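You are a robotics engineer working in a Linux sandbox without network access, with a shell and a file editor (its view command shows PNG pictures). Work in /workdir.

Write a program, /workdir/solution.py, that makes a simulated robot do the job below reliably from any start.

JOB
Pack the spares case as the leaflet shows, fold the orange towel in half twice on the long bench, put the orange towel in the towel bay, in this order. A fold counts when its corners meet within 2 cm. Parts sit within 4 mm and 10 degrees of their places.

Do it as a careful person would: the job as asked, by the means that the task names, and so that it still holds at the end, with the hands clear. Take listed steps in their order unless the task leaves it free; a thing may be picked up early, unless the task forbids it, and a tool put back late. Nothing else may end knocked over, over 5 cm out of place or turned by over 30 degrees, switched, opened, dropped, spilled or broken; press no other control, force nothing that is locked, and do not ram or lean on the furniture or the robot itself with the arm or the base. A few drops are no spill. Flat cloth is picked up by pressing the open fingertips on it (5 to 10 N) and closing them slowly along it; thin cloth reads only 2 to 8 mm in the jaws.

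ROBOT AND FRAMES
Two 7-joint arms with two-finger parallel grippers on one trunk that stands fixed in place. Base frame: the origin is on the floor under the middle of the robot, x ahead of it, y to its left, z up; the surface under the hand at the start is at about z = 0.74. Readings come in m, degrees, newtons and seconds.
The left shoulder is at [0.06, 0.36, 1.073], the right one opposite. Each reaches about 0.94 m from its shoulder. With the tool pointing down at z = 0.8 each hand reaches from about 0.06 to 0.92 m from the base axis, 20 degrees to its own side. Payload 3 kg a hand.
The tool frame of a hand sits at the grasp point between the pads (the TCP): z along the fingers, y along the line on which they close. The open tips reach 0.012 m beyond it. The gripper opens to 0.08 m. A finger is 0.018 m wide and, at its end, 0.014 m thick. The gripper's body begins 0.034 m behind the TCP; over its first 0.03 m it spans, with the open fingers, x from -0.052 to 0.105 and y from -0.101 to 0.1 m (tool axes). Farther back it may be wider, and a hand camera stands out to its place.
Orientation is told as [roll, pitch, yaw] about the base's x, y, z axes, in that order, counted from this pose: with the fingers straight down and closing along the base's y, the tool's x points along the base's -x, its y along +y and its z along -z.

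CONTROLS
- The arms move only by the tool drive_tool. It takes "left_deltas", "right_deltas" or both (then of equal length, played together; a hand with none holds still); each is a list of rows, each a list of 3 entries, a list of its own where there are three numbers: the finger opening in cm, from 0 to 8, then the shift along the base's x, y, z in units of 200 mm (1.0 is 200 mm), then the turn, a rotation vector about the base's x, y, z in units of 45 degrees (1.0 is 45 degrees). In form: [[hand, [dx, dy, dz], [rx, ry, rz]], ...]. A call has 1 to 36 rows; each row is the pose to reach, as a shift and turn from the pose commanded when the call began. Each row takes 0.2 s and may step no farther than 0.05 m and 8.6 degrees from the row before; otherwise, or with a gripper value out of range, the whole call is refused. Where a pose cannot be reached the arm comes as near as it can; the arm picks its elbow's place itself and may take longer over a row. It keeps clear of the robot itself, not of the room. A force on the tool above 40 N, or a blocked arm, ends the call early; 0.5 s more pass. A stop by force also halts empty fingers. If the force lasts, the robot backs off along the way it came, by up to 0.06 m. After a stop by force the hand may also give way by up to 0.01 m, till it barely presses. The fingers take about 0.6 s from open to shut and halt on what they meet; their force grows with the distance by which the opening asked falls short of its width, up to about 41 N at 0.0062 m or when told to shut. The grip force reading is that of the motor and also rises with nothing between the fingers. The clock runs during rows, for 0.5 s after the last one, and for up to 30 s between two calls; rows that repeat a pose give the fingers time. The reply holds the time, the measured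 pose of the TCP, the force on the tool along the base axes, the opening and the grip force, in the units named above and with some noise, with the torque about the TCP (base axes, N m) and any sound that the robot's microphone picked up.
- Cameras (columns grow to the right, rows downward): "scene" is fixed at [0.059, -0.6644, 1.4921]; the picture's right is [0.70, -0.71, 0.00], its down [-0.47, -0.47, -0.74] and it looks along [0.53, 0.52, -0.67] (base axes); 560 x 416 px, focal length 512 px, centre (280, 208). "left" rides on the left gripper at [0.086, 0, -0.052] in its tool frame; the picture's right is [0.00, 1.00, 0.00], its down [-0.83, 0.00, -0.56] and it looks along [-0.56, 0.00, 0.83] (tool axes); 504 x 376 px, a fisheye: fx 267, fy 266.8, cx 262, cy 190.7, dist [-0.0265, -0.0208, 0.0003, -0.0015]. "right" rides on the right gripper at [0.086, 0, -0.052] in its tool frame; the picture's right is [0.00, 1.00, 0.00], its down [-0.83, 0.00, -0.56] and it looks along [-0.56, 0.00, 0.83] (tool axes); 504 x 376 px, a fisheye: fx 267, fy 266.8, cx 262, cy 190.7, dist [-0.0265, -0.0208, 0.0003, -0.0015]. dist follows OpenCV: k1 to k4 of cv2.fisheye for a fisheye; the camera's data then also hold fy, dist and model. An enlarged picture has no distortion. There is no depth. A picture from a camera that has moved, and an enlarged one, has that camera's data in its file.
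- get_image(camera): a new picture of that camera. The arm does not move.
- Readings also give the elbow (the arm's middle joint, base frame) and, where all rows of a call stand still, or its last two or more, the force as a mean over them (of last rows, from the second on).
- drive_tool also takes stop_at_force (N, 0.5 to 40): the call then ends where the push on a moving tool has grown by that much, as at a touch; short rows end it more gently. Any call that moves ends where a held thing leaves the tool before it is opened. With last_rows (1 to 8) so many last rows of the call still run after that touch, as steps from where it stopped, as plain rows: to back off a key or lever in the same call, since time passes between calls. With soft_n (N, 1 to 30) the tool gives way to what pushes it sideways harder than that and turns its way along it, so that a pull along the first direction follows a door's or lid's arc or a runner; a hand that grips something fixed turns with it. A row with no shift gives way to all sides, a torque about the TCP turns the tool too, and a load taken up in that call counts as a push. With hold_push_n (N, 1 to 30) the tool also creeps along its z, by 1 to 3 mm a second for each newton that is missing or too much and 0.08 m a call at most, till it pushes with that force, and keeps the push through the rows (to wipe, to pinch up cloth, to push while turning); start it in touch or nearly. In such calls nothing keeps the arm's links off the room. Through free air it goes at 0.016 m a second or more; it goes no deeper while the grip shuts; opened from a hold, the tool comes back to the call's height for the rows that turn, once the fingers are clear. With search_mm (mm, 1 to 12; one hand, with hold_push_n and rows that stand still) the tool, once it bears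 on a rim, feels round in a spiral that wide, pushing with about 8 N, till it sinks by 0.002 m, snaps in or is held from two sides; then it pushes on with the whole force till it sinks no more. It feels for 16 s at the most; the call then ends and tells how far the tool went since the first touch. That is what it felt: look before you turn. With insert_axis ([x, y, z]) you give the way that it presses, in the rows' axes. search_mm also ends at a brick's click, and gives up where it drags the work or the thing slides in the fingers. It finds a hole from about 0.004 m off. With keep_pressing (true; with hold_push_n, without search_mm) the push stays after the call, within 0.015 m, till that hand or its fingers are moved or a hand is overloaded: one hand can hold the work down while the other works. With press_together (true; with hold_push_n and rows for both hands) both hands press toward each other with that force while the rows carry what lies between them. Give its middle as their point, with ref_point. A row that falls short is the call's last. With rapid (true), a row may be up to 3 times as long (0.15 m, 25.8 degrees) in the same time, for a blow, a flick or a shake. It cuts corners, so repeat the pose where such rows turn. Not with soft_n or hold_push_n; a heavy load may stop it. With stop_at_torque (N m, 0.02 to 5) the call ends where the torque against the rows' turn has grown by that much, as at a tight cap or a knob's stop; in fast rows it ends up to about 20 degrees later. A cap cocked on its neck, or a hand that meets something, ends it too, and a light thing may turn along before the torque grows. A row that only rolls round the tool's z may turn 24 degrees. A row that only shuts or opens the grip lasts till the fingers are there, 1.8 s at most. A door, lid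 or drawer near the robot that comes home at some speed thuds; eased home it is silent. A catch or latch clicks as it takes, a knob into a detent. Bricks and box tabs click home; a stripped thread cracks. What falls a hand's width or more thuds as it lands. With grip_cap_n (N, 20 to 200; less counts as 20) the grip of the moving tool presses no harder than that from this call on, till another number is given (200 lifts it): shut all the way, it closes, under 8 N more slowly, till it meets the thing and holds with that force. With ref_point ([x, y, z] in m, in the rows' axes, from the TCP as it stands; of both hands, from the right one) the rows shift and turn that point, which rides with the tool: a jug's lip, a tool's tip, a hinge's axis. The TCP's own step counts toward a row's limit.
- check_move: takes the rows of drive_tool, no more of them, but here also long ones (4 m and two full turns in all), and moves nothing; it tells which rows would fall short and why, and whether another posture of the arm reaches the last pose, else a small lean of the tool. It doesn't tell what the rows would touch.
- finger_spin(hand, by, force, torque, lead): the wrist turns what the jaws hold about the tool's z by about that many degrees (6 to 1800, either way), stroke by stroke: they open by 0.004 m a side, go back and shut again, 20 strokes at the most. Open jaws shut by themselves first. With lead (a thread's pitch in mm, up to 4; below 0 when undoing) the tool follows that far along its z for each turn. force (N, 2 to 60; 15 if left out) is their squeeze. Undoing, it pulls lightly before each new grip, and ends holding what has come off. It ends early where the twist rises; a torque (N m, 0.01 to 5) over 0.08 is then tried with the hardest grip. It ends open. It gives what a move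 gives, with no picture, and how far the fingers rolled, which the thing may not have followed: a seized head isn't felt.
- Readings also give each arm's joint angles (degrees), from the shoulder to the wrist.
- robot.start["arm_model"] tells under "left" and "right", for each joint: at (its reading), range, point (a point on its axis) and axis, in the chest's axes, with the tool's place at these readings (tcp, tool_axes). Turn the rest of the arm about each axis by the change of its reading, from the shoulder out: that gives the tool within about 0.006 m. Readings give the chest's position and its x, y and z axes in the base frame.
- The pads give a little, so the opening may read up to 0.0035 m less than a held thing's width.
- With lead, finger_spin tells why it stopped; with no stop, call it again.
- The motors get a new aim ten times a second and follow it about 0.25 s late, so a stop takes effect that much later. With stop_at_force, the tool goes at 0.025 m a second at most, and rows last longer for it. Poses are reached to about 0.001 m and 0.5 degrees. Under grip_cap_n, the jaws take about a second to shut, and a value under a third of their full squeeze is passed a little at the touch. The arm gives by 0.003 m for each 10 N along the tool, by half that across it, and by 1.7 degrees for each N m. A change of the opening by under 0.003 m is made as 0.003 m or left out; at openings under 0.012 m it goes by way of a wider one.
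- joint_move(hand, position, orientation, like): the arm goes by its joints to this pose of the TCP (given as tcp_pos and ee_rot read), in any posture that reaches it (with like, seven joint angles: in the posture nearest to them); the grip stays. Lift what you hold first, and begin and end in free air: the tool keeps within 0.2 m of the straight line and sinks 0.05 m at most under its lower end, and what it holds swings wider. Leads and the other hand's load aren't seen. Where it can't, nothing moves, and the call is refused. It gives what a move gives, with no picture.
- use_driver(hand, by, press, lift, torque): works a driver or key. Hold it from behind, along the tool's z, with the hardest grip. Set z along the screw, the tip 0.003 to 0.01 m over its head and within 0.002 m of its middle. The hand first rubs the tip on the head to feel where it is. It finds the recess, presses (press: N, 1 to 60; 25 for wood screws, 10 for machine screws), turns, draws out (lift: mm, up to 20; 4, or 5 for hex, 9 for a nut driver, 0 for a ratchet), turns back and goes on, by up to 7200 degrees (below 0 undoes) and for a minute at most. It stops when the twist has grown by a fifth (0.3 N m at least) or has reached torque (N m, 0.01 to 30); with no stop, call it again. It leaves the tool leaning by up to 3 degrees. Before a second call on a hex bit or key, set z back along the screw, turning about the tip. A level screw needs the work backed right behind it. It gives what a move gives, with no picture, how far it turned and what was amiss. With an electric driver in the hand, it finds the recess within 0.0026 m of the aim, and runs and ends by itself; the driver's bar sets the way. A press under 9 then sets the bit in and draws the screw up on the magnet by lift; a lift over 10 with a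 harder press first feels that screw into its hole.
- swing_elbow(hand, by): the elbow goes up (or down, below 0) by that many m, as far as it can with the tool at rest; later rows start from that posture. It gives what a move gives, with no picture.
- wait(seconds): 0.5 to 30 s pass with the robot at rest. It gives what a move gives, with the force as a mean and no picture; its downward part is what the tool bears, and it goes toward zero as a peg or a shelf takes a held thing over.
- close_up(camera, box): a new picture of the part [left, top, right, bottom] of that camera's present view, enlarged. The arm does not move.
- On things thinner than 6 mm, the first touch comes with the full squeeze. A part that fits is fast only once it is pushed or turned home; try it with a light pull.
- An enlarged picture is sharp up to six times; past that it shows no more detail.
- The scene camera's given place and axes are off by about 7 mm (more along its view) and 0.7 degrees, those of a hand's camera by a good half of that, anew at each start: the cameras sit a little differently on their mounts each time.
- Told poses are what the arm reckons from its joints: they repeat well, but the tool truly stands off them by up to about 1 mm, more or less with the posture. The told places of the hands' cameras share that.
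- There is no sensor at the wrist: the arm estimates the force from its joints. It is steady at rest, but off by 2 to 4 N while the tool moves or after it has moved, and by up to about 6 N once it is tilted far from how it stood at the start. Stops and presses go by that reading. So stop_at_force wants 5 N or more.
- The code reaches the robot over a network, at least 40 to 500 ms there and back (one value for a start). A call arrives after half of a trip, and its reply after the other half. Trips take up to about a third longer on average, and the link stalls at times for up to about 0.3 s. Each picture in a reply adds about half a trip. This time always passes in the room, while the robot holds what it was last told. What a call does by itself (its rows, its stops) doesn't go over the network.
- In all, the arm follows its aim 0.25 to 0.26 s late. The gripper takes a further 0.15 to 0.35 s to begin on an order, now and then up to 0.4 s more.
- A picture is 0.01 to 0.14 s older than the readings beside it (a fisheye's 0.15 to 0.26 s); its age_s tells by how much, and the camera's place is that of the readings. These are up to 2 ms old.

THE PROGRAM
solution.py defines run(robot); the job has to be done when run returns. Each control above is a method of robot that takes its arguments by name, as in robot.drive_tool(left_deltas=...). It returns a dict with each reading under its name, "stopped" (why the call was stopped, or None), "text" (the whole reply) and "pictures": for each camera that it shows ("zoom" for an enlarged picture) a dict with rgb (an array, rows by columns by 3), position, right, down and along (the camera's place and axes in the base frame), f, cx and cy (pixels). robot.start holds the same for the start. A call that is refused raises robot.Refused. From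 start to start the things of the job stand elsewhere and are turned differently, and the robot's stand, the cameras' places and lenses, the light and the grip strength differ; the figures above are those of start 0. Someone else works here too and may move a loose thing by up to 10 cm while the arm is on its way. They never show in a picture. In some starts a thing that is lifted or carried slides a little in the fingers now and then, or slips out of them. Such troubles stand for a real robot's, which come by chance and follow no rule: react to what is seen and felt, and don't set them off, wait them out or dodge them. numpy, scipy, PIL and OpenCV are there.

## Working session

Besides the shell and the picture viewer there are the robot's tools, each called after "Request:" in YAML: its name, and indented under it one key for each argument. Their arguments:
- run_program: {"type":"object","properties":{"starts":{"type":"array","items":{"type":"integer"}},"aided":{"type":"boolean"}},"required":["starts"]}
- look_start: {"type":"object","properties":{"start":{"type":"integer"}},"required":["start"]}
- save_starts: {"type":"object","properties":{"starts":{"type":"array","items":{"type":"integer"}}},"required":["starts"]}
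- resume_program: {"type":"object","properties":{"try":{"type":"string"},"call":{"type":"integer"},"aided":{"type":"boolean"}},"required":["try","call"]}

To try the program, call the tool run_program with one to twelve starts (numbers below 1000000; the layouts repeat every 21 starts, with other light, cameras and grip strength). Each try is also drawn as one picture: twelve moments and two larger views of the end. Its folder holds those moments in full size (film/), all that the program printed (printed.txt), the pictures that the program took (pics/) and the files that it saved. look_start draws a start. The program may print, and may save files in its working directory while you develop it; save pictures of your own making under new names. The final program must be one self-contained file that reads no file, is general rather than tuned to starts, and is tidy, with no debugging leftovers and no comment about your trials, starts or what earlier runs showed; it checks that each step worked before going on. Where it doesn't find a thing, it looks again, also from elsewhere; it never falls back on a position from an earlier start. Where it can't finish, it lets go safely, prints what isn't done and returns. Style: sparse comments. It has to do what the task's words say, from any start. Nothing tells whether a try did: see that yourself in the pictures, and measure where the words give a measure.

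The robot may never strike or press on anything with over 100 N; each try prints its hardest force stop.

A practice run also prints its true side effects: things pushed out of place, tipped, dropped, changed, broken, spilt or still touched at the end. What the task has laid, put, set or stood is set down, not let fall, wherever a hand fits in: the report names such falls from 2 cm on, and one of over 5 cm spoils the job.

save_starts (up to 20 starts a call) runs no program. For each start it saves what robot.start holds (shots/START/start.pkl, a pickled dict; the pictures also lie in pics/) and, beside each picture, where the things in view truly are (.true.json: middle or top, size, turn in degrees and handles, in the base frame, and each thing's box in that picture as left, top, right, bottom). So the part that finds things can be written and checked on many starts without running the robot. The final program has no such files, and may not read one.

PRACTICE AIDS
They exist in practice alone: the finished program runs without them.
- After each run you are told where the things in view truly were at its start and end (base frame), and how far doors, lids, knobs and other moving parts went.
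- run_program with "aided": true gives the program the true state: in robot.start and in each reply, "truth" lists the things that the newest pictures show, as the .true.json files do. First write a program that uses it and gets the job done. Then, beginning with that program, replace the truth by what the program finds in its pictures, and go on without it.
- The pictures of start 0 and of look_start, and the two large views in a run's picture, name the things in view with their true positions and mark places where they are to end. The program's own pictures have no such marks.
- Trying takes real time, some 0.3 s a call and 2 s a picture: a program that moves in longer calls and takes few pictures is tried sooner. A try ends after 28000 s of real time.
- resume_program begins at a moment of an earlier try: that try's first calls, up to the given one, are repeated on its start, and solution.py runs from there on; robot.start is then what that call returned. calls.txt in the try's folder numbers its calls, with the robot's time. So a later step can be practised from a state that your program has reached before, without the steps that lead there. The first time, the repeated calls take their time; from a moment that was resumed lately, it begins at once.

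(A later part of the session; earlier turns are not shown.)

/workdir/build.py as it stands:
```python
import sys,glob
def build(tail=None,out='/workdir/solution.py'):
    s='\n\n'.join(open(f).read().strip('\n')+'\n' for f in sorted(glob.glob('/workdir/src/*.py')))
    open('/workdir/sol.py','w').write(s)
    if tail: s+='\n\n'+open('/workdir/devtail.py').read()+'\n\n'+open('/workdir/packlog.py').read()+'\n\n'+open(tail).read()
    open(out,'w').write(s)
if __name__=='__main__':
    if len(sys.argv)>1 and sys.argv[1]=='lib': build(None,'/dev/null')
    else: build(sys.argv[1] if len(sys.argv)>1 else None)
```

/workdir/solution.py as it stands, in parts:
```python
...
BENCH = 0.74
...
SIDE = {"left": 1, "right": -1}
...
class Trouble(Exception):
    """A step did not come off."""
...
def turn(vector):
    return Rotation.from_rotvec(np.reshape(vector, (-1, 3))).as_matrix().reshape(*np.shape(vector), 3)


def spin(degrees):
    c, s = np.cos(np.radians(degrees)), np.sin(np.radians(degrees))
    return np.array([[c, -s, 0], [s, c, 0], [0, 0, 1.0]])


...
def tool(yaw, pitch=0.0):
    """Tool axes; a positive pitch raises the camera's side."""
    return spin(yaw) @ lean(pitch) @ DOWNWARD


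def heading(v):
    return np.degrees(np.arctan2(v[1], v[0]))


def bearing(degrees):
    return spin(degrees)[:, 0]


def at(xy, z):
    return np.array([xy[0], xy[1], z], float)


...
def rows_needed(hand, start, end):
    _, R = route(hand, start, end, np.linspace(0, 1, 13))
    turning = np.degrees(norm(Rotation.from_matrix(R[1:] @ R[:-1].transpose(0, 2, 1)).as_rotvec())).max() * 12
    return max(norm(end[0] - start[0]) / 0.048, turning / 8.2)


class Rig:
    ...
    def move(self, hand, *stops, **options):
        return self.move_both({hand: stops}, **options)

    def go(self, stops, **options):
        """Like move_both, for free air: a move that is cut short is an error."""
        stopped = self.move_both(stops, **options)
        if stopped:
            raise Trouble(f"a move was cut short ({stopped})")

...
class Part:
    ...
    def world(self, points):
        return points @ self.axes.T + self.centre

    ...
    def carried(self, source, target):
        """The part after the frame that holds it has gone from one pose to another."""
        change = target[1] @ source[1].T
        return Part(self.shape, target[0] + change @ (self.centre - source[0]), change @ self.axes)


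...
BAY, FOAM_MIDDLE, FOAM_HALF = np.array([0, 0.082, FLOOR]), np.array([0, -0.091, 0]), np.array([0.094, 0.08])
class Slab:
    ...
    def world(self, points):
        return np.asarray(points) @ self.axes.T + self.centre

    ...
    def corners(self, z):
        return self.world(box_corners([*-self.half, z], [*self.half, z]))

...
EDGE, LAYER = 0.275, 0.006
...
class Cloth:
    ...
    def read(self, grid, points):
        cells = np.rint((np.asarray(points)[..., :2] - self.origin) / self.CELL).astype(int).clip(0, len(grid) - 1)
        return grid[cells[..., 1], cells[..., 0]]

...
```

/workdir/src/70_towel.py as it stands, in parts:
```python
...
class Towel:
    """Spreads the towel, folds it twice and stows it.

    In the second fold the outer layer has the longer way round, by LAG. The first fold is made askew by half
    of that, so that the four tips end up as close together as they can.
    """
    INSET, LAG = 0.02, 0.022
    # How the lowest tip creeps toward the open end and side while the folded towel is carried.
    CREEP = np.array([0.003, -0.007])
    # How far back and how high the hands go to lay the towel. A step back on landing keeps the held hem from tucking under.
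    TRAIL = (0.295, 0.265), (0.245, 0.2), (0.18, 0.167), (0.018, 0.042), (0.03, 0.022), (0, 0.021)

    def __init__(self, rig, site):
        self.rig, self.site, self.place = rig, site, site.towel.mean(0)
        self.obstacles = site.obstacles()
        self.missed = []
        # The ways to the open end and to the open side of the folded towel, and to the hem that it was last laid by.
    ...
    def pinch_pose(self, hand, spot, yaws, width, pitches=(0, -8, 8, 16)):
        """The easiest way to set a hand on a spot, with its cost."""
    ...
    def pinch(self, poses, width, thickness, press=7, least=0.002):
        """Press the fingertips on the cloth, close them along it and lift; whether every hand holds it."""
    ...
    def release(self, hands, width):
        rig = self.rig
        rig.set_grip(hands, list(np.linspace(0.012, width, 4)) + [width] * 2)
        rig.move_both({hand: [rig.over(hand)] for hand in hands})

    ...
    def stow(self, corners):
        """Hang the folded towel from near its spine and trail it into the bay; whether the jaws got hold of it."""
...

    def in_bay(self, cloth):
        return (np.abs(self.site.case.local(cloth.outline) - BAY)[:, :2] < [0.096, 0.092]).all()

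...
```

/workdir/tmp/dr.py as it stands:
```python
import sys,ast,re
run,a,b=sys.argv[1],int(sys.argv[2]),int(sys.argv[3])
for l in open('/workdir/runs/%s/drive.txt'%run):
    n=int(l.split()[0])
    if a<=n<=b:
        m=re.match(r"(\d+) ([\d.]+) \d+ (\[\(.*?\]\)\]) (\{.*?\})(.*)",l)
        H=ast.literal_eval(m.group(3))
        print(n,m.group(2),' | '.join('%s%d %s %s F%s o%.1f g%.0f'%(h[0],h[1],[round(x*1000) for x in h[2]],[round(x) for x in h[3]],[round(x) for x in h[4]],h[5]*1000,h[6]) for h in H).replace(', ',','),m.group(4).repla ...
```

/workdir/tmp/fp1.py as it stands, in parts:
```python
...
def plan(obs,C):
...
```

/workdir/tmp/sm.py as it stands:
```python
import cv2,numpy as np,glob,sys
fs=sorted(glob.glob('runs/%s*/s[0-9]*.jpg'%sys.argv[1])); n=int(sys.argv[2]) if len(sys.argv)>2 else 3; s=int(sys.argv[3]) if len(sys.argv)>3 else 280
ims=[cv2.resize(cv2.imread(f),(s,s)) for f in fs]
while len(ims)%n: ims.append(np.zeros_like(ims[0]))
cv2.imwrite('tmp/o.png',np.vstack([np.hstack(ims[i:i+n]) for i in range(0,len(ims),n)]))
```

```bash
cd /workdir; cat runs/091*/log.txt runs/092*/log.txt | cut -c1-260; python3 tmp/sm.py '09[12]_' 4 280
```

```text
[6] start [[11, 4], [14, 3], [0, -3]] z [3, 7, 15, 24] gap 15.2 centre [545, -12] cz [12] t 357.0
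[10]   lift True [('r', [0.53, 0.059], 0.0162)]
[10]    held 0.0162
[17]   unwind right True [-150   41  118  139  -39   68   -8] -> [-40 -18   1 141   0  57 -39] 5.4s
[18] {'end': [(0.01, 0.053), (-0.01, 0.045), (-0.01, 0.045)], 'n': 4, 'pic': 1} [[-1, 13], [5, 13], [-11, 3]] z [8, 11, 20, 27] gap 19.0 centre [1, 0] cz [20] t 402.1
[23]   lift True [('r', [0.508, -0.482], 0.0181)]
[23]    held 0.0181
[29] {'end': [(0.01, 0.053), (-0.005, 0.047), (-0.037, 0.047)]} [[-3, 12], [1, 14], [-11, 1]] z [8, 11, 20, 27] gap 18.0 centre [-6, 0] cz [19] t 435.5
[34]   lift True [('r', [0.504, -0.488], 0.0178)]
[34]    held 0.0178
[40] {'end': [(0.01, 0.056), (-0.015, 0.052), (-0.03, 0.052)]} [[2, 8], [6, 10], [-7, -2]] z [8, 12, 20, 27] gap 17.5 centre [-20, 0] cz [20] t 467.5
[6] start [[11, 4], [14, 3], [0, -3]] z [3, 7, 15, 24] gap 15.2 centre [545, -12] cz [12] t 357.0
[10]   lift True [('r', [0.53, 0.059], 0.0162)]
[10]    held 0.0162
[16] {'end': [(0.01, 0.053), (-0.005, 0.047), (-0.037, 0.047)]} [[2, 15], [6, 16], [-11, 7]] z [8, 8, 19, 26] gap 19.0 centre [0, -1] cz [20] t 394.3
[21]   lift True [('r', [0.498, -0.453], 0.0181)]
[21]    held 0.0181
[27] {'end': [(0.01, 0.053), (-0.005, 0.04), (-0.037, 0.04)]} [[8, 14], [14, 14], [-3, 7]] z [8, 9, 19, 26] gap 19.9 centre [-20, 1] cz [21] t 424.1
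[35]   lift False [('r', [0.481, -0.441], 0.0794)]
[37] {'end': [(0.01, 0.053), (-0.02, 0.04), (-0.045, 0.04)]} [[0, 11], [2, 10], [-13, 1]] z [8, 11, 21, 27] gap 18.0 centre [-8, 8] cz [22] t 452.5
```

View /workdir/tmp/o.png

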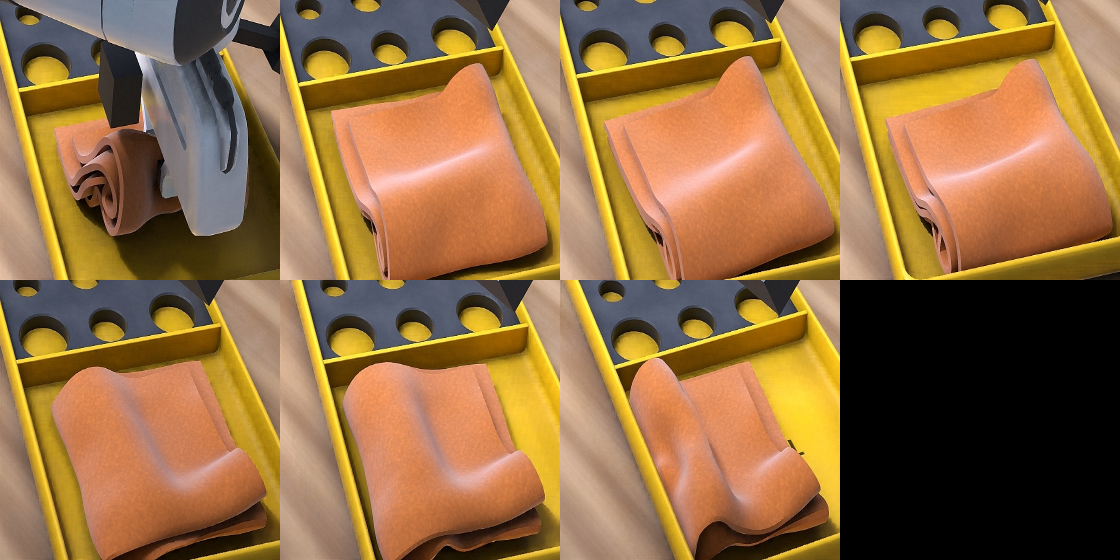

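```bash
cd /workdir; tail -25 runs/086_start9/log.txt | cut -c1-220; python3 tmp/dr.py 086_start9 214 228; cat exp_full.py; cat exp_t30.py; cat exp_f2.py
```

```text
[47]   lift True [('l', [0.42, 0.101], 0.0041), ('r', [0.417, -0.136], 0.0049)]
[47]   lay to [ 0.545 -0.01 ] 90 sense -1 span 0.24
[51]   spread_by_edge True
[58] LOOK 1 t=383 [ 0.541 -0.009] sides [278 273 277 276] stray 4 TRUE d [273 277 277 278 390 391] z [4 4 3 3]
[64]   lift True [('l', [0.43, 0.106], 0.0041), ('r', [0.431, -0.124], 0.0054)]
[64]   lay to [ 0.545 -0.01 ] 90 sense -1 span 0.24
[69]   spread_by_edge True
[76] LOOK 1 t=436 [ 0.542 -0.01 ] sides [277 273 278 277] stray 4 TRUE d [273 276 277 278 390 390] z [5 4 3 3]
[76]   plan cost 0.83 way -179 end 90
[76]   FLAT sil-true [[1, -1], [2, -1]]
[80]   lift True [('l', [0.657, 0.1], 0.0043), ('r', [0.657, -0.117], 0.0046)]
[90] LOOK 2 t=469 [ 0.474 -0.008] sides [135 282 134 270] stray 7 TRUE d [ 10  18 261 261 279 279] z [ 8  3  3 12]
[90]   STRIP est [[4, 2], [16, 2]] gap 7.7 TRUE [[0, 10], [18, 2]] A moved [[3, -8], [-3, -9]] err [[-4, 7], [1, -2], [-1, 0], [1, 0]]
[94]   lift True [('l', [0.47, -0.122], 0.0073)]
[99]   unwind left True [-149   42  118  139  -40   70   -7] -> [-37 -18  -1 142   0  57 -38] 5.9s
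[105] LOOK 4 t=516 [0.471 0.066] sides [138 145 135 139] stray 8 TRUE d [ 6  6 10 10 12 13] z [ 8  3 22 13]
[105]   STACK est [[11, 2], [4, 0], [-2, 1]] gap 12.5 12.5 TRUE [[2, 10], [4, 4], [-9, 5]] gap 13.0 A'-aim [-2, -1] A moved [7, -8]
[105] FOLDED t=516
[109]   lift True [('r', [0.471, 0.043], 0.0162)]
[119] LOOK 4 t=554 [ 0.517 -0.464] sides [145 135 140 126] stray 10 TRUE d [ 7  8 12 16 18 21] z [ 9  8 24 14]
[119]   in_bay True
[119]   STACK est [[11, 8], [1, 6], [-5, 7]] gap 15.5 15.6 TRUE [[17, 7], [21, 0], [5, 5]] gap 20.6
[119]   in_bay True
[119]   put_away True
[119] END towel TRUE d [ 7  8 12 16 18 21] z [ 9  8 24 14] t 554.0 real 386.39065170288086
_run=run
LIMIT=1400
_get=Spy.__getattr__
def _limited(s,name):
    if s.__dict__.get('time',0)>LIMIT: raise SystemExit('dev limit')
    return _get(s,name)
Spy.__getattr__=_limited
def run(robot):
    robot=spy(robot)
    try: _run(robot)
    finally: verdict(); log('END towel',_tc(),'t',robot.time,'real',time.time()-T0)
LIMIT=750
_get=Spy.__getattr__
def _limited(s,name):
    if s.__dict__.get('time',0)>LIMIT: raise SystemExit('dev limit')
    return _get(s,name)
Spy.__getattr__=_limited
def run(robot):
    robot=spy(robot)
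    try:
        rig=Rig(robot); calibrate(rig); site=look_round(rig,find_site); packer=Packer(rig,site); packer.survey()
        log('stowed',fold_and_stow(rig,site,packer))
    finally: log('END towel',_tc(),'t',robot.time,'real',time.time()-T0)
exec(open('/workdir/exp_u.py').read().split('class Strip')[0].replace('PREC=0',''))
def run(robot):
    robot=spy(robot); rig=Rig(robot); calibrate(rig); site=true_site(robot); site.towel=cs(robot); tw=Towel(rig,site)
    for _ in range(3): tw.draw_out(tw.look())
    f=tw.fold_twice(.02)
    if f: tw.put_away(*f,.02)
    log('END towel',_tc(),'t',robot.time,'real',time.time()-T0)
```

```bash
cd /workdir; cat tmp/dr.py; tail -22 runs/086_start9/calls.txt | cut -c1-170; ls runs/086_start9 | head -30
```

```text
import sys,ast,re
run,a,b=sys.argv[1],int(sys.argv[2]),int(sys.argv[3])
for l in open('/workdir/runs/%s/drive.txt'%run):
    n=int(l.split()[0])
    if a<=n<=b:
        m=re.match(r"(\d+) ([\d.]+) \d+ (\[\(.*?\]\)\]) (\{.*?\})(.*)",l)
        H=ast.literal_eval(m.group(3))
        print(n,m.group(2),' | '.join('%s%d %s %s F%s o%.1f g%.0f'%(h[0],h[1],[round(x*1000) for x in h[2]],[round(x) for x in h[3]],[round(x) for x in h[4]],h[5]*1000,h[6]) for h in H).replace(', ',','),m.group(4).replace("'",''),m.group(5)[:60])
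207 499.9 s drive_tool
208 505.8 s joint_move
209 510.5 s drive_tool
210 510.8 s close_up
211 513.2 s drive_tool
212 513.5 s close_up
213 515.6 s drive_tool
214 515.8 s close_up
215 523.7 s drive_tool
216 526.1 s drive_tool
217 532.0 s drive_tool
218 533.3 s drive_tool
219 539.7 s drive_tool
220 542.2 s drive_tool
221 544.8 s drive_tool
222 546.1 s drive_tool
223 548.7 s drive_tool
224 549.0 s close_up
225 551.6 s drive_tool
226 551.9 s close_up
227 554.0 s drive_tool
228 554.3 s close_up
calls.txt
drive.txt
film
film.png
log.txt
parts.pkl
pics
printed.txt
solution.py
views.pkl
```

```bash
cd /workdir; python3 tmp/dr.py 086_start9 106 114; python3 tmp/dr.py 091_start9 6 16; python3 tmp/dr.py 087_start9 6 15; python3 tmp/dr.py 092_start9 6 15; ls runs/086_start9/pics | tail -6; grep -n "BAY\b\|^FLOOR\|RIM" src/30_site.py src/20_shapes.py | head
```

```text
106 523.7 r23 [471,42,797] [0,0,-179] F[0,-1,0] o79.9 g0 {}   
107 526.1 r4 [471,43,768] [0,0,-179] F[0,-1,1] o79.9 g0 {stop_at_force: 6}  stopped in row 3 (right hand): the force on the tool change
108 532.0 r18 [473,45,764] [0,0,-180] F[2,0,10] o16.5 g32 {hold_push_n: 10}   
109 533.3 r3 [471,43,783] [0,0,-179] F[0,1,-2] o16.2 g32 {}   
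110 539.7 r28 [601,-509,905] [0,0,62] F[0,0,-1] o15.7 g29 {}   
111 542.2 r9 [510,-458,790] [0,0,61] F[1,1,-2] o15.4 g29 {}   
112 544.8 r6 [509,-458,790] [0,0,61] F[1,1,-1] o79.7 g0 {}   
113 546.1 r3 [509,-458,900] [0,0,61] F[0,-1,-2] o79.7 g0 {}   
114 548.7 r9 [452,-481,972] [0,8,15] F[2,1,-1] o79.7 g0 {}   
7 369.4 r27 [530,59,804] [0,0,-180] F[-1,-1,0] o79.9 g0 {}   
8 372.1 r5 [531,60,766] [-1,0,-180] F[0,-2,3] o79.9 g0 {stop_at_force: 6}  stopped in row 4 (right hand): the force on the tool change
9 377.6 r18 [532,60,764] [-1,0,180] F[0,0,9] o16.7 g30 {hold_push_n: 10}   
10 378.9 r3 [530,59,783] [1,0,-180] F[2,0,-2] o16.2 g29 {}   
11 384.5 r23 [564,-380,906] [0,0,151] F[1,-1,-2] o15.9 g28 {}   
12 387.2 r10 [514,-471,790] [0,0,151] F[-1,0,-1] o15.9 g28 {}   
14 390.4 r6 [513,-471,790] [0,0,151] F[-1,0,0] o79.9 g0 {}   
15 391.9 r3 [514,-472,900] [0,0,151] F[1,0,-2] o79.9 g0 {}   
16 396.7 r20 [400,-629,1050] [0,0,0] F[1,-2,-2] o79.9 g0 {}   
8 369.3 r27 [530,59,803] [0,0,-180] F[0,-1,-1] o79.9 g0 {}   
9 372.0 r5 [531,60,767] [0,0,-180] F[0,-1,3] o79.9 g0 {stop_at_force: 6}  stopped in row 4 (right hand): the force on the tool change
10 377.6 r18 [532,60,764] [0,0,180] F[0,0,10] o16.7 g31 {hold_push_n: 10}   
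11 378.9 r3 [530,59,783] [0,0,180] F[2,1,-2] o16.2 g30 {}   
12 385.3 r28 [601,-508,905] [12,0,61] F[1,0,-2] o15.4 g27 {}   
13 387.8 r9 [522,-465,775] [12,0,61] F[1,-2,4] o15.4 g27 {}   
14 392.0 r15 [496,-450,779] [11,0,61] F[3,-2,6] o79.9 g0 {hold_push_n: 8}   
15 393.5 r3 [494,-449,896] [12,0,61] F[0,1,-1] o79.9 g0 {}   
7 369.4 r27 [530,59,804] [0,0,-180] F[-1,-1,0] o79.9 g0 {}   
8 372.1 r5 [531,60,767] [0,0,-180] F[0,-2,3] o79.9 g0 {stop_at_force: 6}  stopped in row 4 (right hand): the force on the tool change
9 377.6 r18 [532,60,764] [-1,0,180] F[0,0,11] o16.7 g30 {hold_push_n: 10}   
10 378.9 r3 [530,59,783] [0,0,-180] F[2,0,-2] o16.2 g29 {}   
11 385.3 r28 [602,-508,905] [0,0,61] F[2,0,-2] o15.7 g26 {}   
12 388.0 r10 [514,-460,793] [0,0,61] F[0,-1,0] o15.4 g26 {}   
13 390.4 r8 [486,-445,792] [0,0,61] F[2,0,2] o79.9 g0 {}   
14 391.7 r3 [485,-445,900] [0,0,61] F[1,1,-1] o79.9 g0 {}   
15 394.3 r9 [400,-630,1051] [0,0,0] F[2,0,-1] o79.9 g0 {}   
265_zoom.json
265_zoom.png
268_zoom.json
268_zoom.png
270_zoom.json
270_zoom.png
src/30_site.py:4:BOARD_TOP, FLOOR, FOAM, RIM = BENCH + 0.008, BENCH + 0.005, BENCH + 0.017, BENCH + 0.03
src/30_site.py:5:BAY, FOAM_MIDDLE, FOAM_HALF = np.array([0, 0.082, FLOOR]), np.array([0, -0.091, 0]), np.array([0.094, 0.08])
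src/30_site.py:58:        divider = [[x, -0.009, RIM] for x in np.arange(-0.09, 0.1, 0.008)]
src/30_site.py:59:        points = [self.case.border(RIM), self.case.border(RIM - 0.012), self.case.world(divider)]
```

```bash
cd /workdir; for d in runs/07[3-9]* runs/08[0-4]* runs/088*; do echo == $d; grep -v "lift\|unwind" $d/log.txt | cut -c1-200 | head -8; done; grep -n "def stow" -A28 runs/088_start9/solution.py | head -5
```

```text
== runs/073_start9
[6] start (0 0 0) (-83 38 1) (-95 190 1) (-64 -77 3) MAX 268 tips-centre [-36. -15.  -9.] 0.04
[6] {'axis': 'v', 'pic': 1}
[14]  hang (79 30 -127) (-33 -34 -14) (-55 47 -127) (-31 -38 -108) MAX 135 tips-centre [-14.   1. -49.] 0.0157
[18]  down z=33 (83 29 -29) (-35 -33 -4) (-52 101 -30) (-54 -61 -28) MAX 163 tips-centre [-20.   8.  -7.] 0.0157
[21] END (0 0 0) (-137 -36 -1) (-130 107 -1) (-136 -90 1) MAX 197 tips-centre [-25.   6. -14.] 0.0794
[22] {'axis': 'u', 'pic': 1, 'drag': (-0.02, 0)}
[28]  hang (48 -7 -120) (-13 -24 -50) (-53 86 -100) (-49 -63 -78) MAX 149 tips-centre [-16.  -3. -60.] 0.0157
[32]  down z=26 (43 0 -22) (-1 -27 -23) (-57 89 -23) (-64 -94 -21) MAX 183 tips-centre [-23.  -7. -14.] 0.0157
== runs/074_start9
[6] start (0 0 0) (11 4 4) (14 3 12) (0 -3 21) MAX 15 tips-centre [66. 62.  0.] 0.0799
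[6] {'axis': 'v', 'pic': 1}
[12]  hang (56 18 -58) (67 25 -50) (72 36 -39) (53 34 -19) MAX 24 tips-centre [ 61.  28. -22.] 0.0167
[16]  down z=37 (55 37 -34) (64 44 -31) (69 45 -25) (53 33 -16) MAX 20 tips-centre [ 60.  40. -13.] 0.0165
[19] END (0 0 0) (10 6 4) (16 5 11) (0 -8 18) MAX 20 tips-centre [64. 57. -6.] 0.0797
[19] {'axis': 'u', 'pic': 1, 'drag': (-0.02, 0)}
[25]  hang (14 57 -60) (21 60 -59) (34 59 -51) (31 46 -25) MAX 20 tips-centre [ 27.  57. -28.] 0.0173
[29]  down z=37 (38 55 -34) (47 58 -29) (52 57 -23) (34 44 -17) MAX 21 tips-centre [ 44.  55. -11.] 0.0173
== runs/075_start9
== runs/076_start9
[6] start (0 0 0) (11 4 4) (14 3 12) (0 -3 21) MAX 15 tips-centre [66. 62.  0.] 0.0799
[6] {'drag': (-0.024, 0), 'go': 5}
[12]  hang (10 58 -57) (16 64 -52) (31 63 -46) (35 50 -21) MAX 26 tips-centre [ 23.  58. -22.] 0.0165
[14]  down z=41 (24 58 -38) (45 60 -26) (50 57 -16) (39 46 -7) MAX 26 tips-centre [36. 53. -6.] 0.0162
[15]    z 33.800000000000054
[17] END (0 0 0) (42 24 0) (49 24 9) (36 14 21) MAX 54 tips-centre [ 40.  58. -12.] 0.0783
[18] {'drag': (-0.024, 0), 'go': 8}
[24]  hang (8 50 -16) (26 58 -39) (38 57 -34) (32 51 -12) MAX 30 tips-centre [ 25.  49. -23.] 0.0235
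== runs/077_start9
[6] start (0 0 0) (11 4 4) (14 3 12) (0 -3 21) MAX 15 tips-centre [66. 62.  0.] c [42. 10. 12.] 0.0799
[6] {'du': -0.022, 'pic': 2}
[12]  hang (6 57 -90) (16 64 -81) (41 65 -72) (46 57 -45) MAX 39 tips-centre [ 21.  62. -45.] c [79. -1. 82.] 0.0162
[15]  down z=37 (60 57 -34) (68 66 -30) (71 64 -22) (55 56 -16) MAX 17 tips-centre [ 48.  62. -11.] c [-7. -1. 22.] 0.0162
[19] END (0 0 0) (8 8 4) (12 7 12) (-5 1 19) MAX 18 tips-centre [59. 63. -4.] c [-6. -2. 16.] 0.0702
[20] {'du': -0.04, 'w': 0.07, 'roll': -15, 'pic': 2, 'low': 0.03, 'wo': 0.06}
[26]  hang (6 56 -93) (8 68 -88) (31 66 -84) (31 62 -58) MAX 26 tips-centre [ 13.  62. -53.] c [ 77.   1. 100.] 0.0154
[29]  down z=30 (71 56 -27) (74 67 -24) (77 67 -14) (60 61 -7) MAX 18 tips-centre [51. 61. -8.] c [-20.   2.  20.] 0.0151
== runs/078_start9
[6] start (0 0 0) (11 4 4) (14 3 12) (0 -3 21) MAX 15 tips-centre [66. 62.  0.] c [42. 10. 12.] 0.0799
[6] {'du': -0.04, 'w': 0.07, 'roll': -15, 'low': 0.03, 'wo': 0.06}
[12]  hang (14 54 -124) (-12 70 -100) (13 67 -101) (22 65 -73) MAX 34 tips-centre [  6.  63. -53.] c [75.  1. 81.] 0.0132
[14]  down z=31 (98 54 -28) (84 73 -28) (91 69 -16) (73 64 -8) MAX 26 tips-centre [55. 65. -5.] c [-8.  0. 16.] 0.0132
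[17] END (0 0 0) (-15 19 0) (-8 16 12) (-25 12 18) MAX 27 tips-centre [59. 67. -5.] c [ 5. -1. 15.] 0.0597
[18] {'du': -0.04, 'w': 0.07, 'roll': -15, 'low': 0.034, 'wo': 0.055, 'fwd': 0.01, 'slide': 0.025}
[24]  hang (-10 58 -103) (-2 75 -80) (22 72 -81) (29 70 -52) MAX 40 tips-centre [  6.  68. -49.] c [86.  2. 96.] 0.0143
[26]  down z=35 (73 64 -32) (61 79 -32) (69 75 -20) (49 71 -13) MAX 25 tips-centre [ 42.  70. -11.] c [-19.   2.  22.] 0.0143
== runs/079_start9
[6] start (0 0 0) (11 4 4) (14 3 12) (0 -3 21) MAX 15 tips-centre [66. 62.  0.] c [42. 10. 12.] 0.0799
[6] {'du': -0.018, 'dv': 0.015, 'low': 0.04, 'wo': 0.08, 'fwd': 0.012, 'slide': 0.015}
[12]  hang (-1 49 -73) (8 61 -64) (39 58 -54) (38 48 -30) MAX 40 tips-centre [ 17.  66. -32.] c [76.  2. 83.] 0.0181
[14]  down z=40 (44 51 -37) (41 63 -34) (48 60 -25) (38 48 -19) MAX 15 tips-centre [ 34.  68. -13.] c [-9.  3. 24.] 0.0181
[17] END (0 0 0) (-3 12 3) (5 7 12) (-6 -3 19) MAX 15 tips-centre [52. 68. -5.] c [-14.   3.  16.] 0.0799
[18] {'du': -0.018, 'dv': 0.015, 'low': 0.046, 'wo': 0.08, 'fwd': 0.0, 'slide': 0.015}
[24]  hang (6 45 -70) (8 54 -64) (30 56 -58) (32 47 -33) MAX 26 tips-centre [ 13.  65. -40.] c [78.  1. 89.] 0.0184
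[26]  down z=47 (39 47 -44) (37 59 -41) (44 56 -35) (31 47 -28) MAX 15 tips-centre [ 29.  66. -25.] c [-9.  2. 35.] 0.0184
== runs/080_start9
[11] LOOK 4 t=368 [0.531 0.082] sides [150 134 138 136] stray 5 TRUE d [ 3  3 12 13 14 15] z [ 7  3 24 15]
[25] LOOK 4 t=407 [ 0.517 -0.461] sides [139 137 140 145] stray 11 TRUE d [ 3  8 14 15 16 18] z [10  8 27 19]
[25]   TOP est-sil [-16, -12] TRUE B,B',A' [[6, 12], [9, 13], [-7, 4]] A moved [391, -447] sil-A [11, 17]
[25]   in_bay True
[25]   put_away True
[28] END towel TRUE d [ 3  8 14 15 16 18] z [10  8 27 19] [0.0037 0.0001 0.014 ]
== runs/081_start9
[11] LOOK 4 t=368 [0.531 0.082] sides [150 134 138 136] stray 5 TRUE d [ 3  3 12 13 14 15] z [ 7  3 24 15]
[25] LOOK 4 t=404 [ 0.513 -0.468] sides [138 131 142 113] stray 10 TRUE d [ 3  4 15 15 17 18] z [11  8 27 20]
[25]   TOP est-sil [-16, -8] TRUE B,B',A' [[10, 10], [14, 9], [-2, 2]] A moved [-285, 569] sil-A [14, 10]
[25]   in_bay True
[25]   put_away True
[28] END towel TRUE d [ 3  4 15 15 17 18] z [11  8 27 20] [-0.002   0.0061  0.016 ]
== runs/082_start15
[26]   find line spool line spool c[0.5361 0.216  0.7616] tilt 0.6 sc 1.21 con 0.87 m 0.87 odds 0.00 sup 0.81 | err [-0.9  0.   0.6] ttilt 0
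[26]   find seal pot seal pot c[0.4489 0.0523 0.7562] tilt 91.0 sc 0.87 con 0.72 m 0.48 odds -0.05 sup 0.84 | err [-1.1  0.3  1.2] ttilt 90
[26]   find grease pot grease pot c[0.2631 0.1405 0.7621] tilt 16.1 sc 0.95 con 0.76 m 0.71 odds -0.06 sup 0.81 | err [-0.9  0.5  1.1] ttilt 16
[26]   find mouthpiece mouthpiece c[0.34   0.1098 0.7673] tilt 0.2 sc 1.03 con 0.62 m 1.04 odds 0.00 sup 0.60 | err [-2.  -0.2  0.3] ttilt 0
[26]   find marker beacon marker beacon c[0.4702 0.3761 0.7722] tilt 0.5 sc 0.91 con 0.69 m 0.58 odds 0.00 sup 0.77 | err [-0.8  0.1  1.2] ttilt 0
[26]   find defog bottle defog bottle c[0.4126 0.2298 0.7823] tilt 0.3 sc 0.96 con 0.77 m 0.50 odds 0.00 sup 0.83 | err [-1.4 -0.2  0.3] ttilt 0
[26]   find valve insert valve insert c[0.4663 0.1633 0.7597] tilt 0.1 sc 0.89 con 0.75 m 0.35 odds 0.00 sup 0.59 | err [-0.7  0.3 -0.3] ttilt 0
[26]   find torch battery torch battery c[0.3984 0.2991 0.7733] tilt 0.2 sc 0.99 con 0.80 m 0.49 odds 0.00 sup 0.79 | err [-1.6  0.1  1.3] ttilt 0
== runs/082_start4
[26]   find line spool line spool c[0.344  0.3566 0.7616] tilt 0.3 sc 1.16 con 0.84 m 0.82 odds 0.00 sup 0.79 | err [-1.  -1.4  0.6] ttilt 0
[26]   find seal pot seal pot c[0.4755 0.3679 0.7686] tilt 0.5 sc 0.92 con 0.70 m 0.58 odds 0.00 sup 0.76 | err [-0.5 -1.1  0.6] ttilt 0
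[26]   find grease pot grease pot c[0.5585 0.2652 0.7639] tilt 0.0 sc 1.03 con 0.72 m 0.78 odds 0.00 sup 0.75 | err [-0.5 -0.8 -0.1] ttilt 0
[26]   find mouthpiece mouthpiece c[0.6699 0.2132 0.759 ] tilt 0.1 sc 1.04 con 0.56 m 1.20 odds 0.00 sup 0.58 | err [ 0.9 -0.8 -0. ] ttilt 0
[26]   find marker beacon marker beacon c[0.4101 0.2903 0.7796] tilt 0.4 sc 0.98 con 0.82 m 0.42 odds 0.00 sup 0.69 | err [ 0.1 -1.7  0.6] ttilt 0
[26]   find defog bottle defog bottle c[0.592  0.3328 0.7824] tilt 0.5 sc 0.97 con 0.72 m 0.64 odds 0.00 sup 0.86 | err [ 0.  -0.2  0.4] ttilt 0
[26]   find valve insert valve insert c[0.3557 0.2512 0.7584] tilt 0.1 sc 0.84 con 0.70 m 0.39 odds 0.00 sup 0.44 | err [ 0.7 -1.8 -1.6] ttilt 0
[26]   find torch battery torch battery c[0.3944 0.3764 0.7802] tilt 0.5 sc 1.01 con 0.82 m 0.49 odds 0.00 sup 0.81 | err [-0.6 -1.6  0.2] ttilt 0
== runs/083_start9
[4] HOME (array([ 1., -0.,  1.]), np.float64(90.0))
[13]   lay to [ 1. -0.] 90 sense -1 span 0.23
[19] 1 [(18, 42), (30, 22), (0, 21)] TRUE d [267 268 269 279 383 383] z [3 3 3 3] corners [[41.0, -134.0], [40.0, 134.0], [-226.0, -142.0], [-229.0, 137.0]] centre [-92.  -1.   3.]
[28]   lay to [ 1. -0.] 90 sense 1 span 0.23
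[33] 0 [(18, 42), (30, 22), (0, 21)] TRUE d [267 268 274 278 381 388] z [4 3 3 3] corners [[31.0, -135.0], [28.0, 133.0], [-243.0, -144.0], [-239.0, 134.0]] centre [-106.   -6.    3.]
[41]   lay to [ 1. -0.] 90 sense -1 span 0.23
[46] 1 [(30, 45), (45, 22), (0, 20)] TRUE d [265 267 268 277 380 382] z [3 3 3 3] corners [[42.0, 131.0], [41.0, -136.0], [-224.0, -140.0], [-226.0, 137.0]] centre [-92.  -1.   3.]
[54]   lay to [ 1. -0.] 90 sense 1 span 0.23
== runs/084_start15
[6] 0.596 0.004 135 way -135 cost 1.19 None | every row is in reach
[11] 0.596 0.004 135 way 135 cost 1.16 None | every row is in reach
[15] 0.606 0 125 way -145 cost 1.14 None | every row is in reach
[18]   SHORT run [('left', 'row 4: the arm is stretched; short by 0.004 m and 2.0 degrees')]
[19] 0.606 0 125 way 125 cost 1.29 out of reach | left hand would fall short: row 1, 2 (row 1: the arm is stretched; short by 0.077 m and 0.0 degrees; another posture of the arm reaches the last pose)
[23] 0.615 0 115 way -155 cost 1.10 None | every row is in reach
[27] 0.59 0 115 way -155 cost 0.75 None | every row is in reach
[31] 0.59 0 115 way 25 cost 1.35 None | right hand would fall short: row 9, 10 (row 9: the arm is stretched; short by 0.005 m and 1.0 degrees; no clear posture reaches the last pose from here; it does
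== runs/088_start9
[6] start [[11, 4], [14, 3], [0, -3]] z [3, 7, 15, 24] gap 15.2 centre [545, -12] t 357.0
[17] (1, 0.018, 0.08, 8) [[5, 9], [15, 6], [-3, 3]] z [8, 12, 19, 26] gap 18.0 centre [-2, 0] t 395.6
[28] (1, 0.018, 0.08, 8) [[16, 8], [23, 6], [8, 18]] z [8, 8, 11, 40] gap 23.8 centre [2, -1] t 425.7
[39] (1, 0.018, 0.08, 8) [[24, 23], [31, 20], [23, 30]] z [8, 8, 8, 38] gap 38.1 centre [0, 1] t 456.7
2591:    def stow(self, corners):
2592-        """Hang the folded towel from near its spine and trail it into the bay; whether the jaws got hold of it."""
2593-        rig, case, back, plans = self.rig, self.site.case, -self.SENSE * self.ways[0], []
2594-        spot, bay = corners.mean(0) - self.GRAB * back, case.world(BAY)
2595-        trail = np.array([[0.095, 0, 0.16], [0.095, 0, 0.115], [0.07, 0, 0.088], [0.04, 0, 0.062], [0.015, 0, 0.04],
```

```bash
cd /workdir; python3 - <<'EOF'
s=open('src/70_towel.py').read()
a=s.index("    def stow(self, corners):"); b=s.index("    def in_bay(self, cloth):")
s=s[:a]+'''    def stow(self, corners):
        """Hang the folded towel from near its spine and trail it into the bay; whether the jaws got hold of it."""
        rig, case, back, plans = self.rig, self.site.case, self.ways[0], []
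        middle, bay = corners.mean(0), case.world(BAY)
        trail = np.array([[0.1, 0, 0.16], [0.095, 0, 0.118], [0.07, 0, 0.088], [0.04, 0, 0.068], [0.01, 0, 0.053],
                          [-0.01, 0, 0.045]])
        for hand, side, pitch in itertools.product(SIDE, (90, -90), range(-32, 33, 8)):
            grabs = [self.pinch_pose(hand, middle - off * back, [heading(back) + side], 0.08, [pitch]) for off in (0.023, 0.01)]
            pose, cost = grabs[int(grabs[0][1] > 1.1)]
            for yaw, roll in itertools.product(case.yaw + np.array([0, 90, 180, 270]), range(-24, 25, 12)):
                R = turn(np.radians(roll) * bearing(yaw + 90)) @ tool(yaw + side, pitch)
                path = bay + trail @ spin(yaw).T
                load = max(cost, self.cost(hand, path, np.tile(R, (len(path), 1, 1)), 0.08).max(), 0.6)
                effort = abs(pitch) / 150 + abs(roll) / 60 + rows_needed(hand, pose, (path[0], R)) / 400
                if load < 1.15:
                    plans.append((load + effort + (load > 0.95), hand, pose, [(p, R) for p in path], yaw))
        if not plans:
            raise Trouble("there is no room to take the folded towel")
        _, hand, pose, stops, yaw = min(plans, key=lambda plan: plan[0])
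        if not self.pinch({hand: pose}, 0.08, 5 * LAYER, 10, 0.012):
            return False
        lifted = [(at(pose[0] + ahead * back, BENCH + height), pose[1])
                  for ahead, height in ((0.03, 0.065), (0.06, 0.12), (0.06, 0.2))]
        rig.go({hand: [*lifted, (at(stops[0][0], BENCH + 0.2), stops[0][1]), stops[0]]}, pace=0.8, rest=2)
        rig.move(hand, *stops[1:], pace=0.6)
        self.release([hand], 0.08)
        self.place, self.ways = bay, self.ways @ spin(yaw - heading(back)).T
        return True

'''+s[b:]
s=s.replace("CREEP = np.array([0.003, -0.007])","CREEP = np.array([0, -0.008])")
s=s.replace("# How the lowest tip creeps toward the open end and side while the folded towel is carried.","# How the lowest tip creeps away from the open side while the folded towel is carried.")
open('src/70_towel.py','w').write(s)
EOF
cat packlog.py | sed -n 1,200p | grep -n "Towel" | cut -c1-200; python3 build.py exp_full.py; python3 -c "import ast;ast.parse(open('/workdir/solution.py').read())"
```

```text
53:_wrap(Towel,'look',_lk)
54:for _n in ('spread_by_edge','spread_by_tip','in_bay','put_away'): _wrap(Towel,_n,lambda r,*a,_n=_n: log(' ',_n,r))
55:_wrap(Towel,'lay_end',lambda r,s,sense,span,w,l,*a: log('  lay to',np.round(r[0]-(l/2-.028)*bearing(r[1]-90*sense),3)[:2],round(r[1]),'sense',sense,'span %.2f'%span))
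56:_wrap(Towel,'find_home',lambda r,s: log('HOME',r))
57:_wrap(Towel,'plan_folds',lambda r,s,c,o: sys._getframe(2).f_code.co_name=='spread' and log('  plan cost %.2f'%r[0],'way',round(heading(r[1][1].mean(0)-c.mean(0))),'end',round(heading(r[1][1][0]-r[1
66:_wrap(Towel,'spread',_spr)
72:_wrap(Towel,'strip_tips',_st)
78:_wrap(Towel,'stack_tips',_tt)
79:_wrap(Towel,'lift',lambda r,s,poses,*a: log('  lift',r,[(h[0],np.round(poses[h][0][:2],3).tolist(),s.rig.opening(h)) for h in poses]))
80:_wrap(Towel,'fold_twice',lambda r,s,*a: log('FOLDED' if r else 'FOLD FAILED','t=%.0f'%SPY[0].time))
```

Request:
run_program:
  starts: [20,0]
  aided: true

```text
start 20: the program crashed; ended at 1401 s after 544 calls; force stops 7, the hardest at 41 N; side effects: none; picture: runs/093_start20/film.png
truly, at the start (base frame, m): yellow spares case middle [0.492, -0.475, 0.755], turned -105.0 degrees; green grease pot middle [0.532, 0.025, 0.764], turned -109.0 degrees; orange seal pot middle [0.547, 0.196, 0.755], turned 177.0 degrees; blue line spool middle [0.611, 0.088, 0.761], turned -12.0 degrees; teal defog bottle middle [0.336, 0.15, 0.782], turned -8.0 degrees; marker beacon middle [0.376, 0.053, 0.779], turned -7.0 degrees; black valve stopper middle [0.44, -0.06, 0.755], turned 80.0 degrees; brass valve insert middle [0.509, 0.095, 0.76], turned 169.0 degrees; pink mouthpiece middle [0.389, 0.129, 0.767], turned -138.0 degrees; purple torch battery middle [0.336, 0.041, 0.78], turned 166.0 degrees; inflator nipple middle [0.474, 0.151, 0.769], turned -112.0 degrees; orange towel middle [0.572, -0.168, 0.759], its own corners [[0.54, -0.219, 0.743], [0.482, -0.135, 0.743], [0.52, -0.126, 0.779], [0.696, -0.255, 0.743]], 36% lying open; long bench top [0.649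, -0.74, 0.74], turned -90.0 degrees; towel bay top [0.571, -0.496, 0.745], turned -105.0 degrees; spares board middle [0.464, 0.086, 0.748], turned -96.0 degrees; spares leaflet middle [0.855, -0.294, 0.873], turned -103.0 degrees
truly, at the end (base frame, m): yellow spares case middle [0.492, -0.475, 0.755], turned -105.0 degrees; green grease pot middle [0.466, -0.404, 0.761], turned -110.0 degrees; orange seal pot middle [0.451, -0.465, 0.765], turned 75.0 degrees; blue line spool middle [0.436, -0.522, 0.758], turned -12.0 degrees; teal defog bottle middle [0.395, -0.456, 0.779], turned -8.0 degrees; marker beacon middle [0.381, -0.509, 0.776], turned -7.0 degrees; black valve stopper middle [0.378, -0.053, 0.755], turned 87.0 degrees; brass valve insert middle [0.344, -0.463, 0.757], turned 169.0 degrees; pink mouthpiece middle [0.411, -0.394, 0.764], turned -105.0 degrees; purple torch battery middle [0.368, -0.372, 0.777], turned 166.0 degrees; inflator nipple middle [0.333, -0.503, 0.766], turned -112.0 degrees; orange towel middle [0.539, -0.175, 0.743], its own corners [[0.676, -0.311, 0.743], [0.675, -0.035, 0.743], [0.399, -0.04, 0.743], [0.404, -0.312, 0.743]], 100% lying open; long bench top [0.649, -0.74, 0.74], turned -90.0 degrees; towel bay top [0.571, -0.496, 0.745], turned -105.0 degrees; spares board middle [0.464, 0.086, 0.748], turned -96.0 degrees; spares leaflet middle [0.855, -0.294, 0.873], turned -103.0 degrees
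dev limit

start 0: the program crashed; ended at 1402 s after 656 calls; force stops 2, the hardest at 40 N; side effects: none; picture: runs/093_start0/film.png
truly, at the start (base frame, m): yellow spares case middle [0.506, -0.4, 0.755], turned -1.0 degrees; green grease pot middle [0.593, 0.103, 0.76], turned -63.0 degrees; orange seal pot middle [0.496, 0.073, 0.755], turned -178.0 degrees; blue line spool middle [0.37, 0.164, 0.761], turned -5.0 degrees; teal defog bottle middle [0.621, 0.272, 0.782], turned 169.0 degrees; marker beacon middle [0.616, 0.227, 0.779], turned -56.0 degrees; black valve stopper middle [0.495, 0.216, 0.763], turned 56.0 degrees; brass valve insert middle [0.377, 0.246, 0.76], turned 164.0 degrees; pink mouthpiece middle [0.357, 0.077, 0.751], turned -14.0 degrees; purple torch battery middle [0.576, 0.235, 0.78], turned -88.0 degrees; inflator nipple middle [0.557, 0.266, 0.769], turned 177.0 degrees; orange towel middle [0.594, -0.051, 0.761], its own corners [[0.564, -0.093, 0.743], [0.515, -0.004, 0.743], [0.549, 0.007, 0.78], [0.673, -0.165, 0.743]], 29% lying open; long bench top [0.699, -0.64, 0.74], turned -90.0 degrees; towel bay top [0.508, -0.318, 0.745], turned -1.0 degrees; spares board middle [0.513, 0.195, 0.748], turned -88.0 degrees; spares leaflet middle [0.906, -0.201, 0.873], turned -89.0 degrees
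truly, at the end (base frame, m): yellow spares case middle [0.507, -0.4, 0.755], turned -1.0 degrees; green grease pot middle [0.444, -0.44, 0.761], turned 160.0 degrees; orange seal pot middle [0.506, -0.442, 0.765], turned -144.0 degrees; blue line spool middle [0.566, -0.443, 0.758], turned -6.0 degrees; teal defog bottle middle [0.512, -0.498, 0.779], turned 168.0 degrees; marker beacon middle [0.566, -0.5, 0.776], turned -57.0 degrees; black valve stopper middle [0.479, -0.545, 0.76], turned 67.0 degrees; brass valve insert middle [0.529, -0.546, 0.757], turned 106.0 degrees; pink mouthpiece middle [0.485, 0.082, 0.751], turned 137.0 degrees; purple torch battery middle [0.436, -0.544, 0.777], turned -90.0 degrees; inflator nipple middle [0.571, -0.548, 0.766], turned 160.0 degrees; orange towel middle [0.585, 0.034, 0.752], its own corners [[0.631, 0.115, 0.764], [0.63, 0.101, 0.766], [0.63, 0.108, 0.743], [0.632, 0.117, 0.748]], 27% lying open; long bench top [0.699, -0.64, 0.74], turned -90.0 degrees; towel bay top [0.508, -0.318, 0.745], turned -1.0 degrees; spares board middle [0.513, 0.195, 0.748], turned -88.0 degrees; spares leaflet middle [0.906, -0.201, 0.873], turned -89.0 degrees
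Passing over a part for now: the mouthpiece is not in sight.
Passing over a part for now: the mouthpiece is not in sight.
dev limit
```

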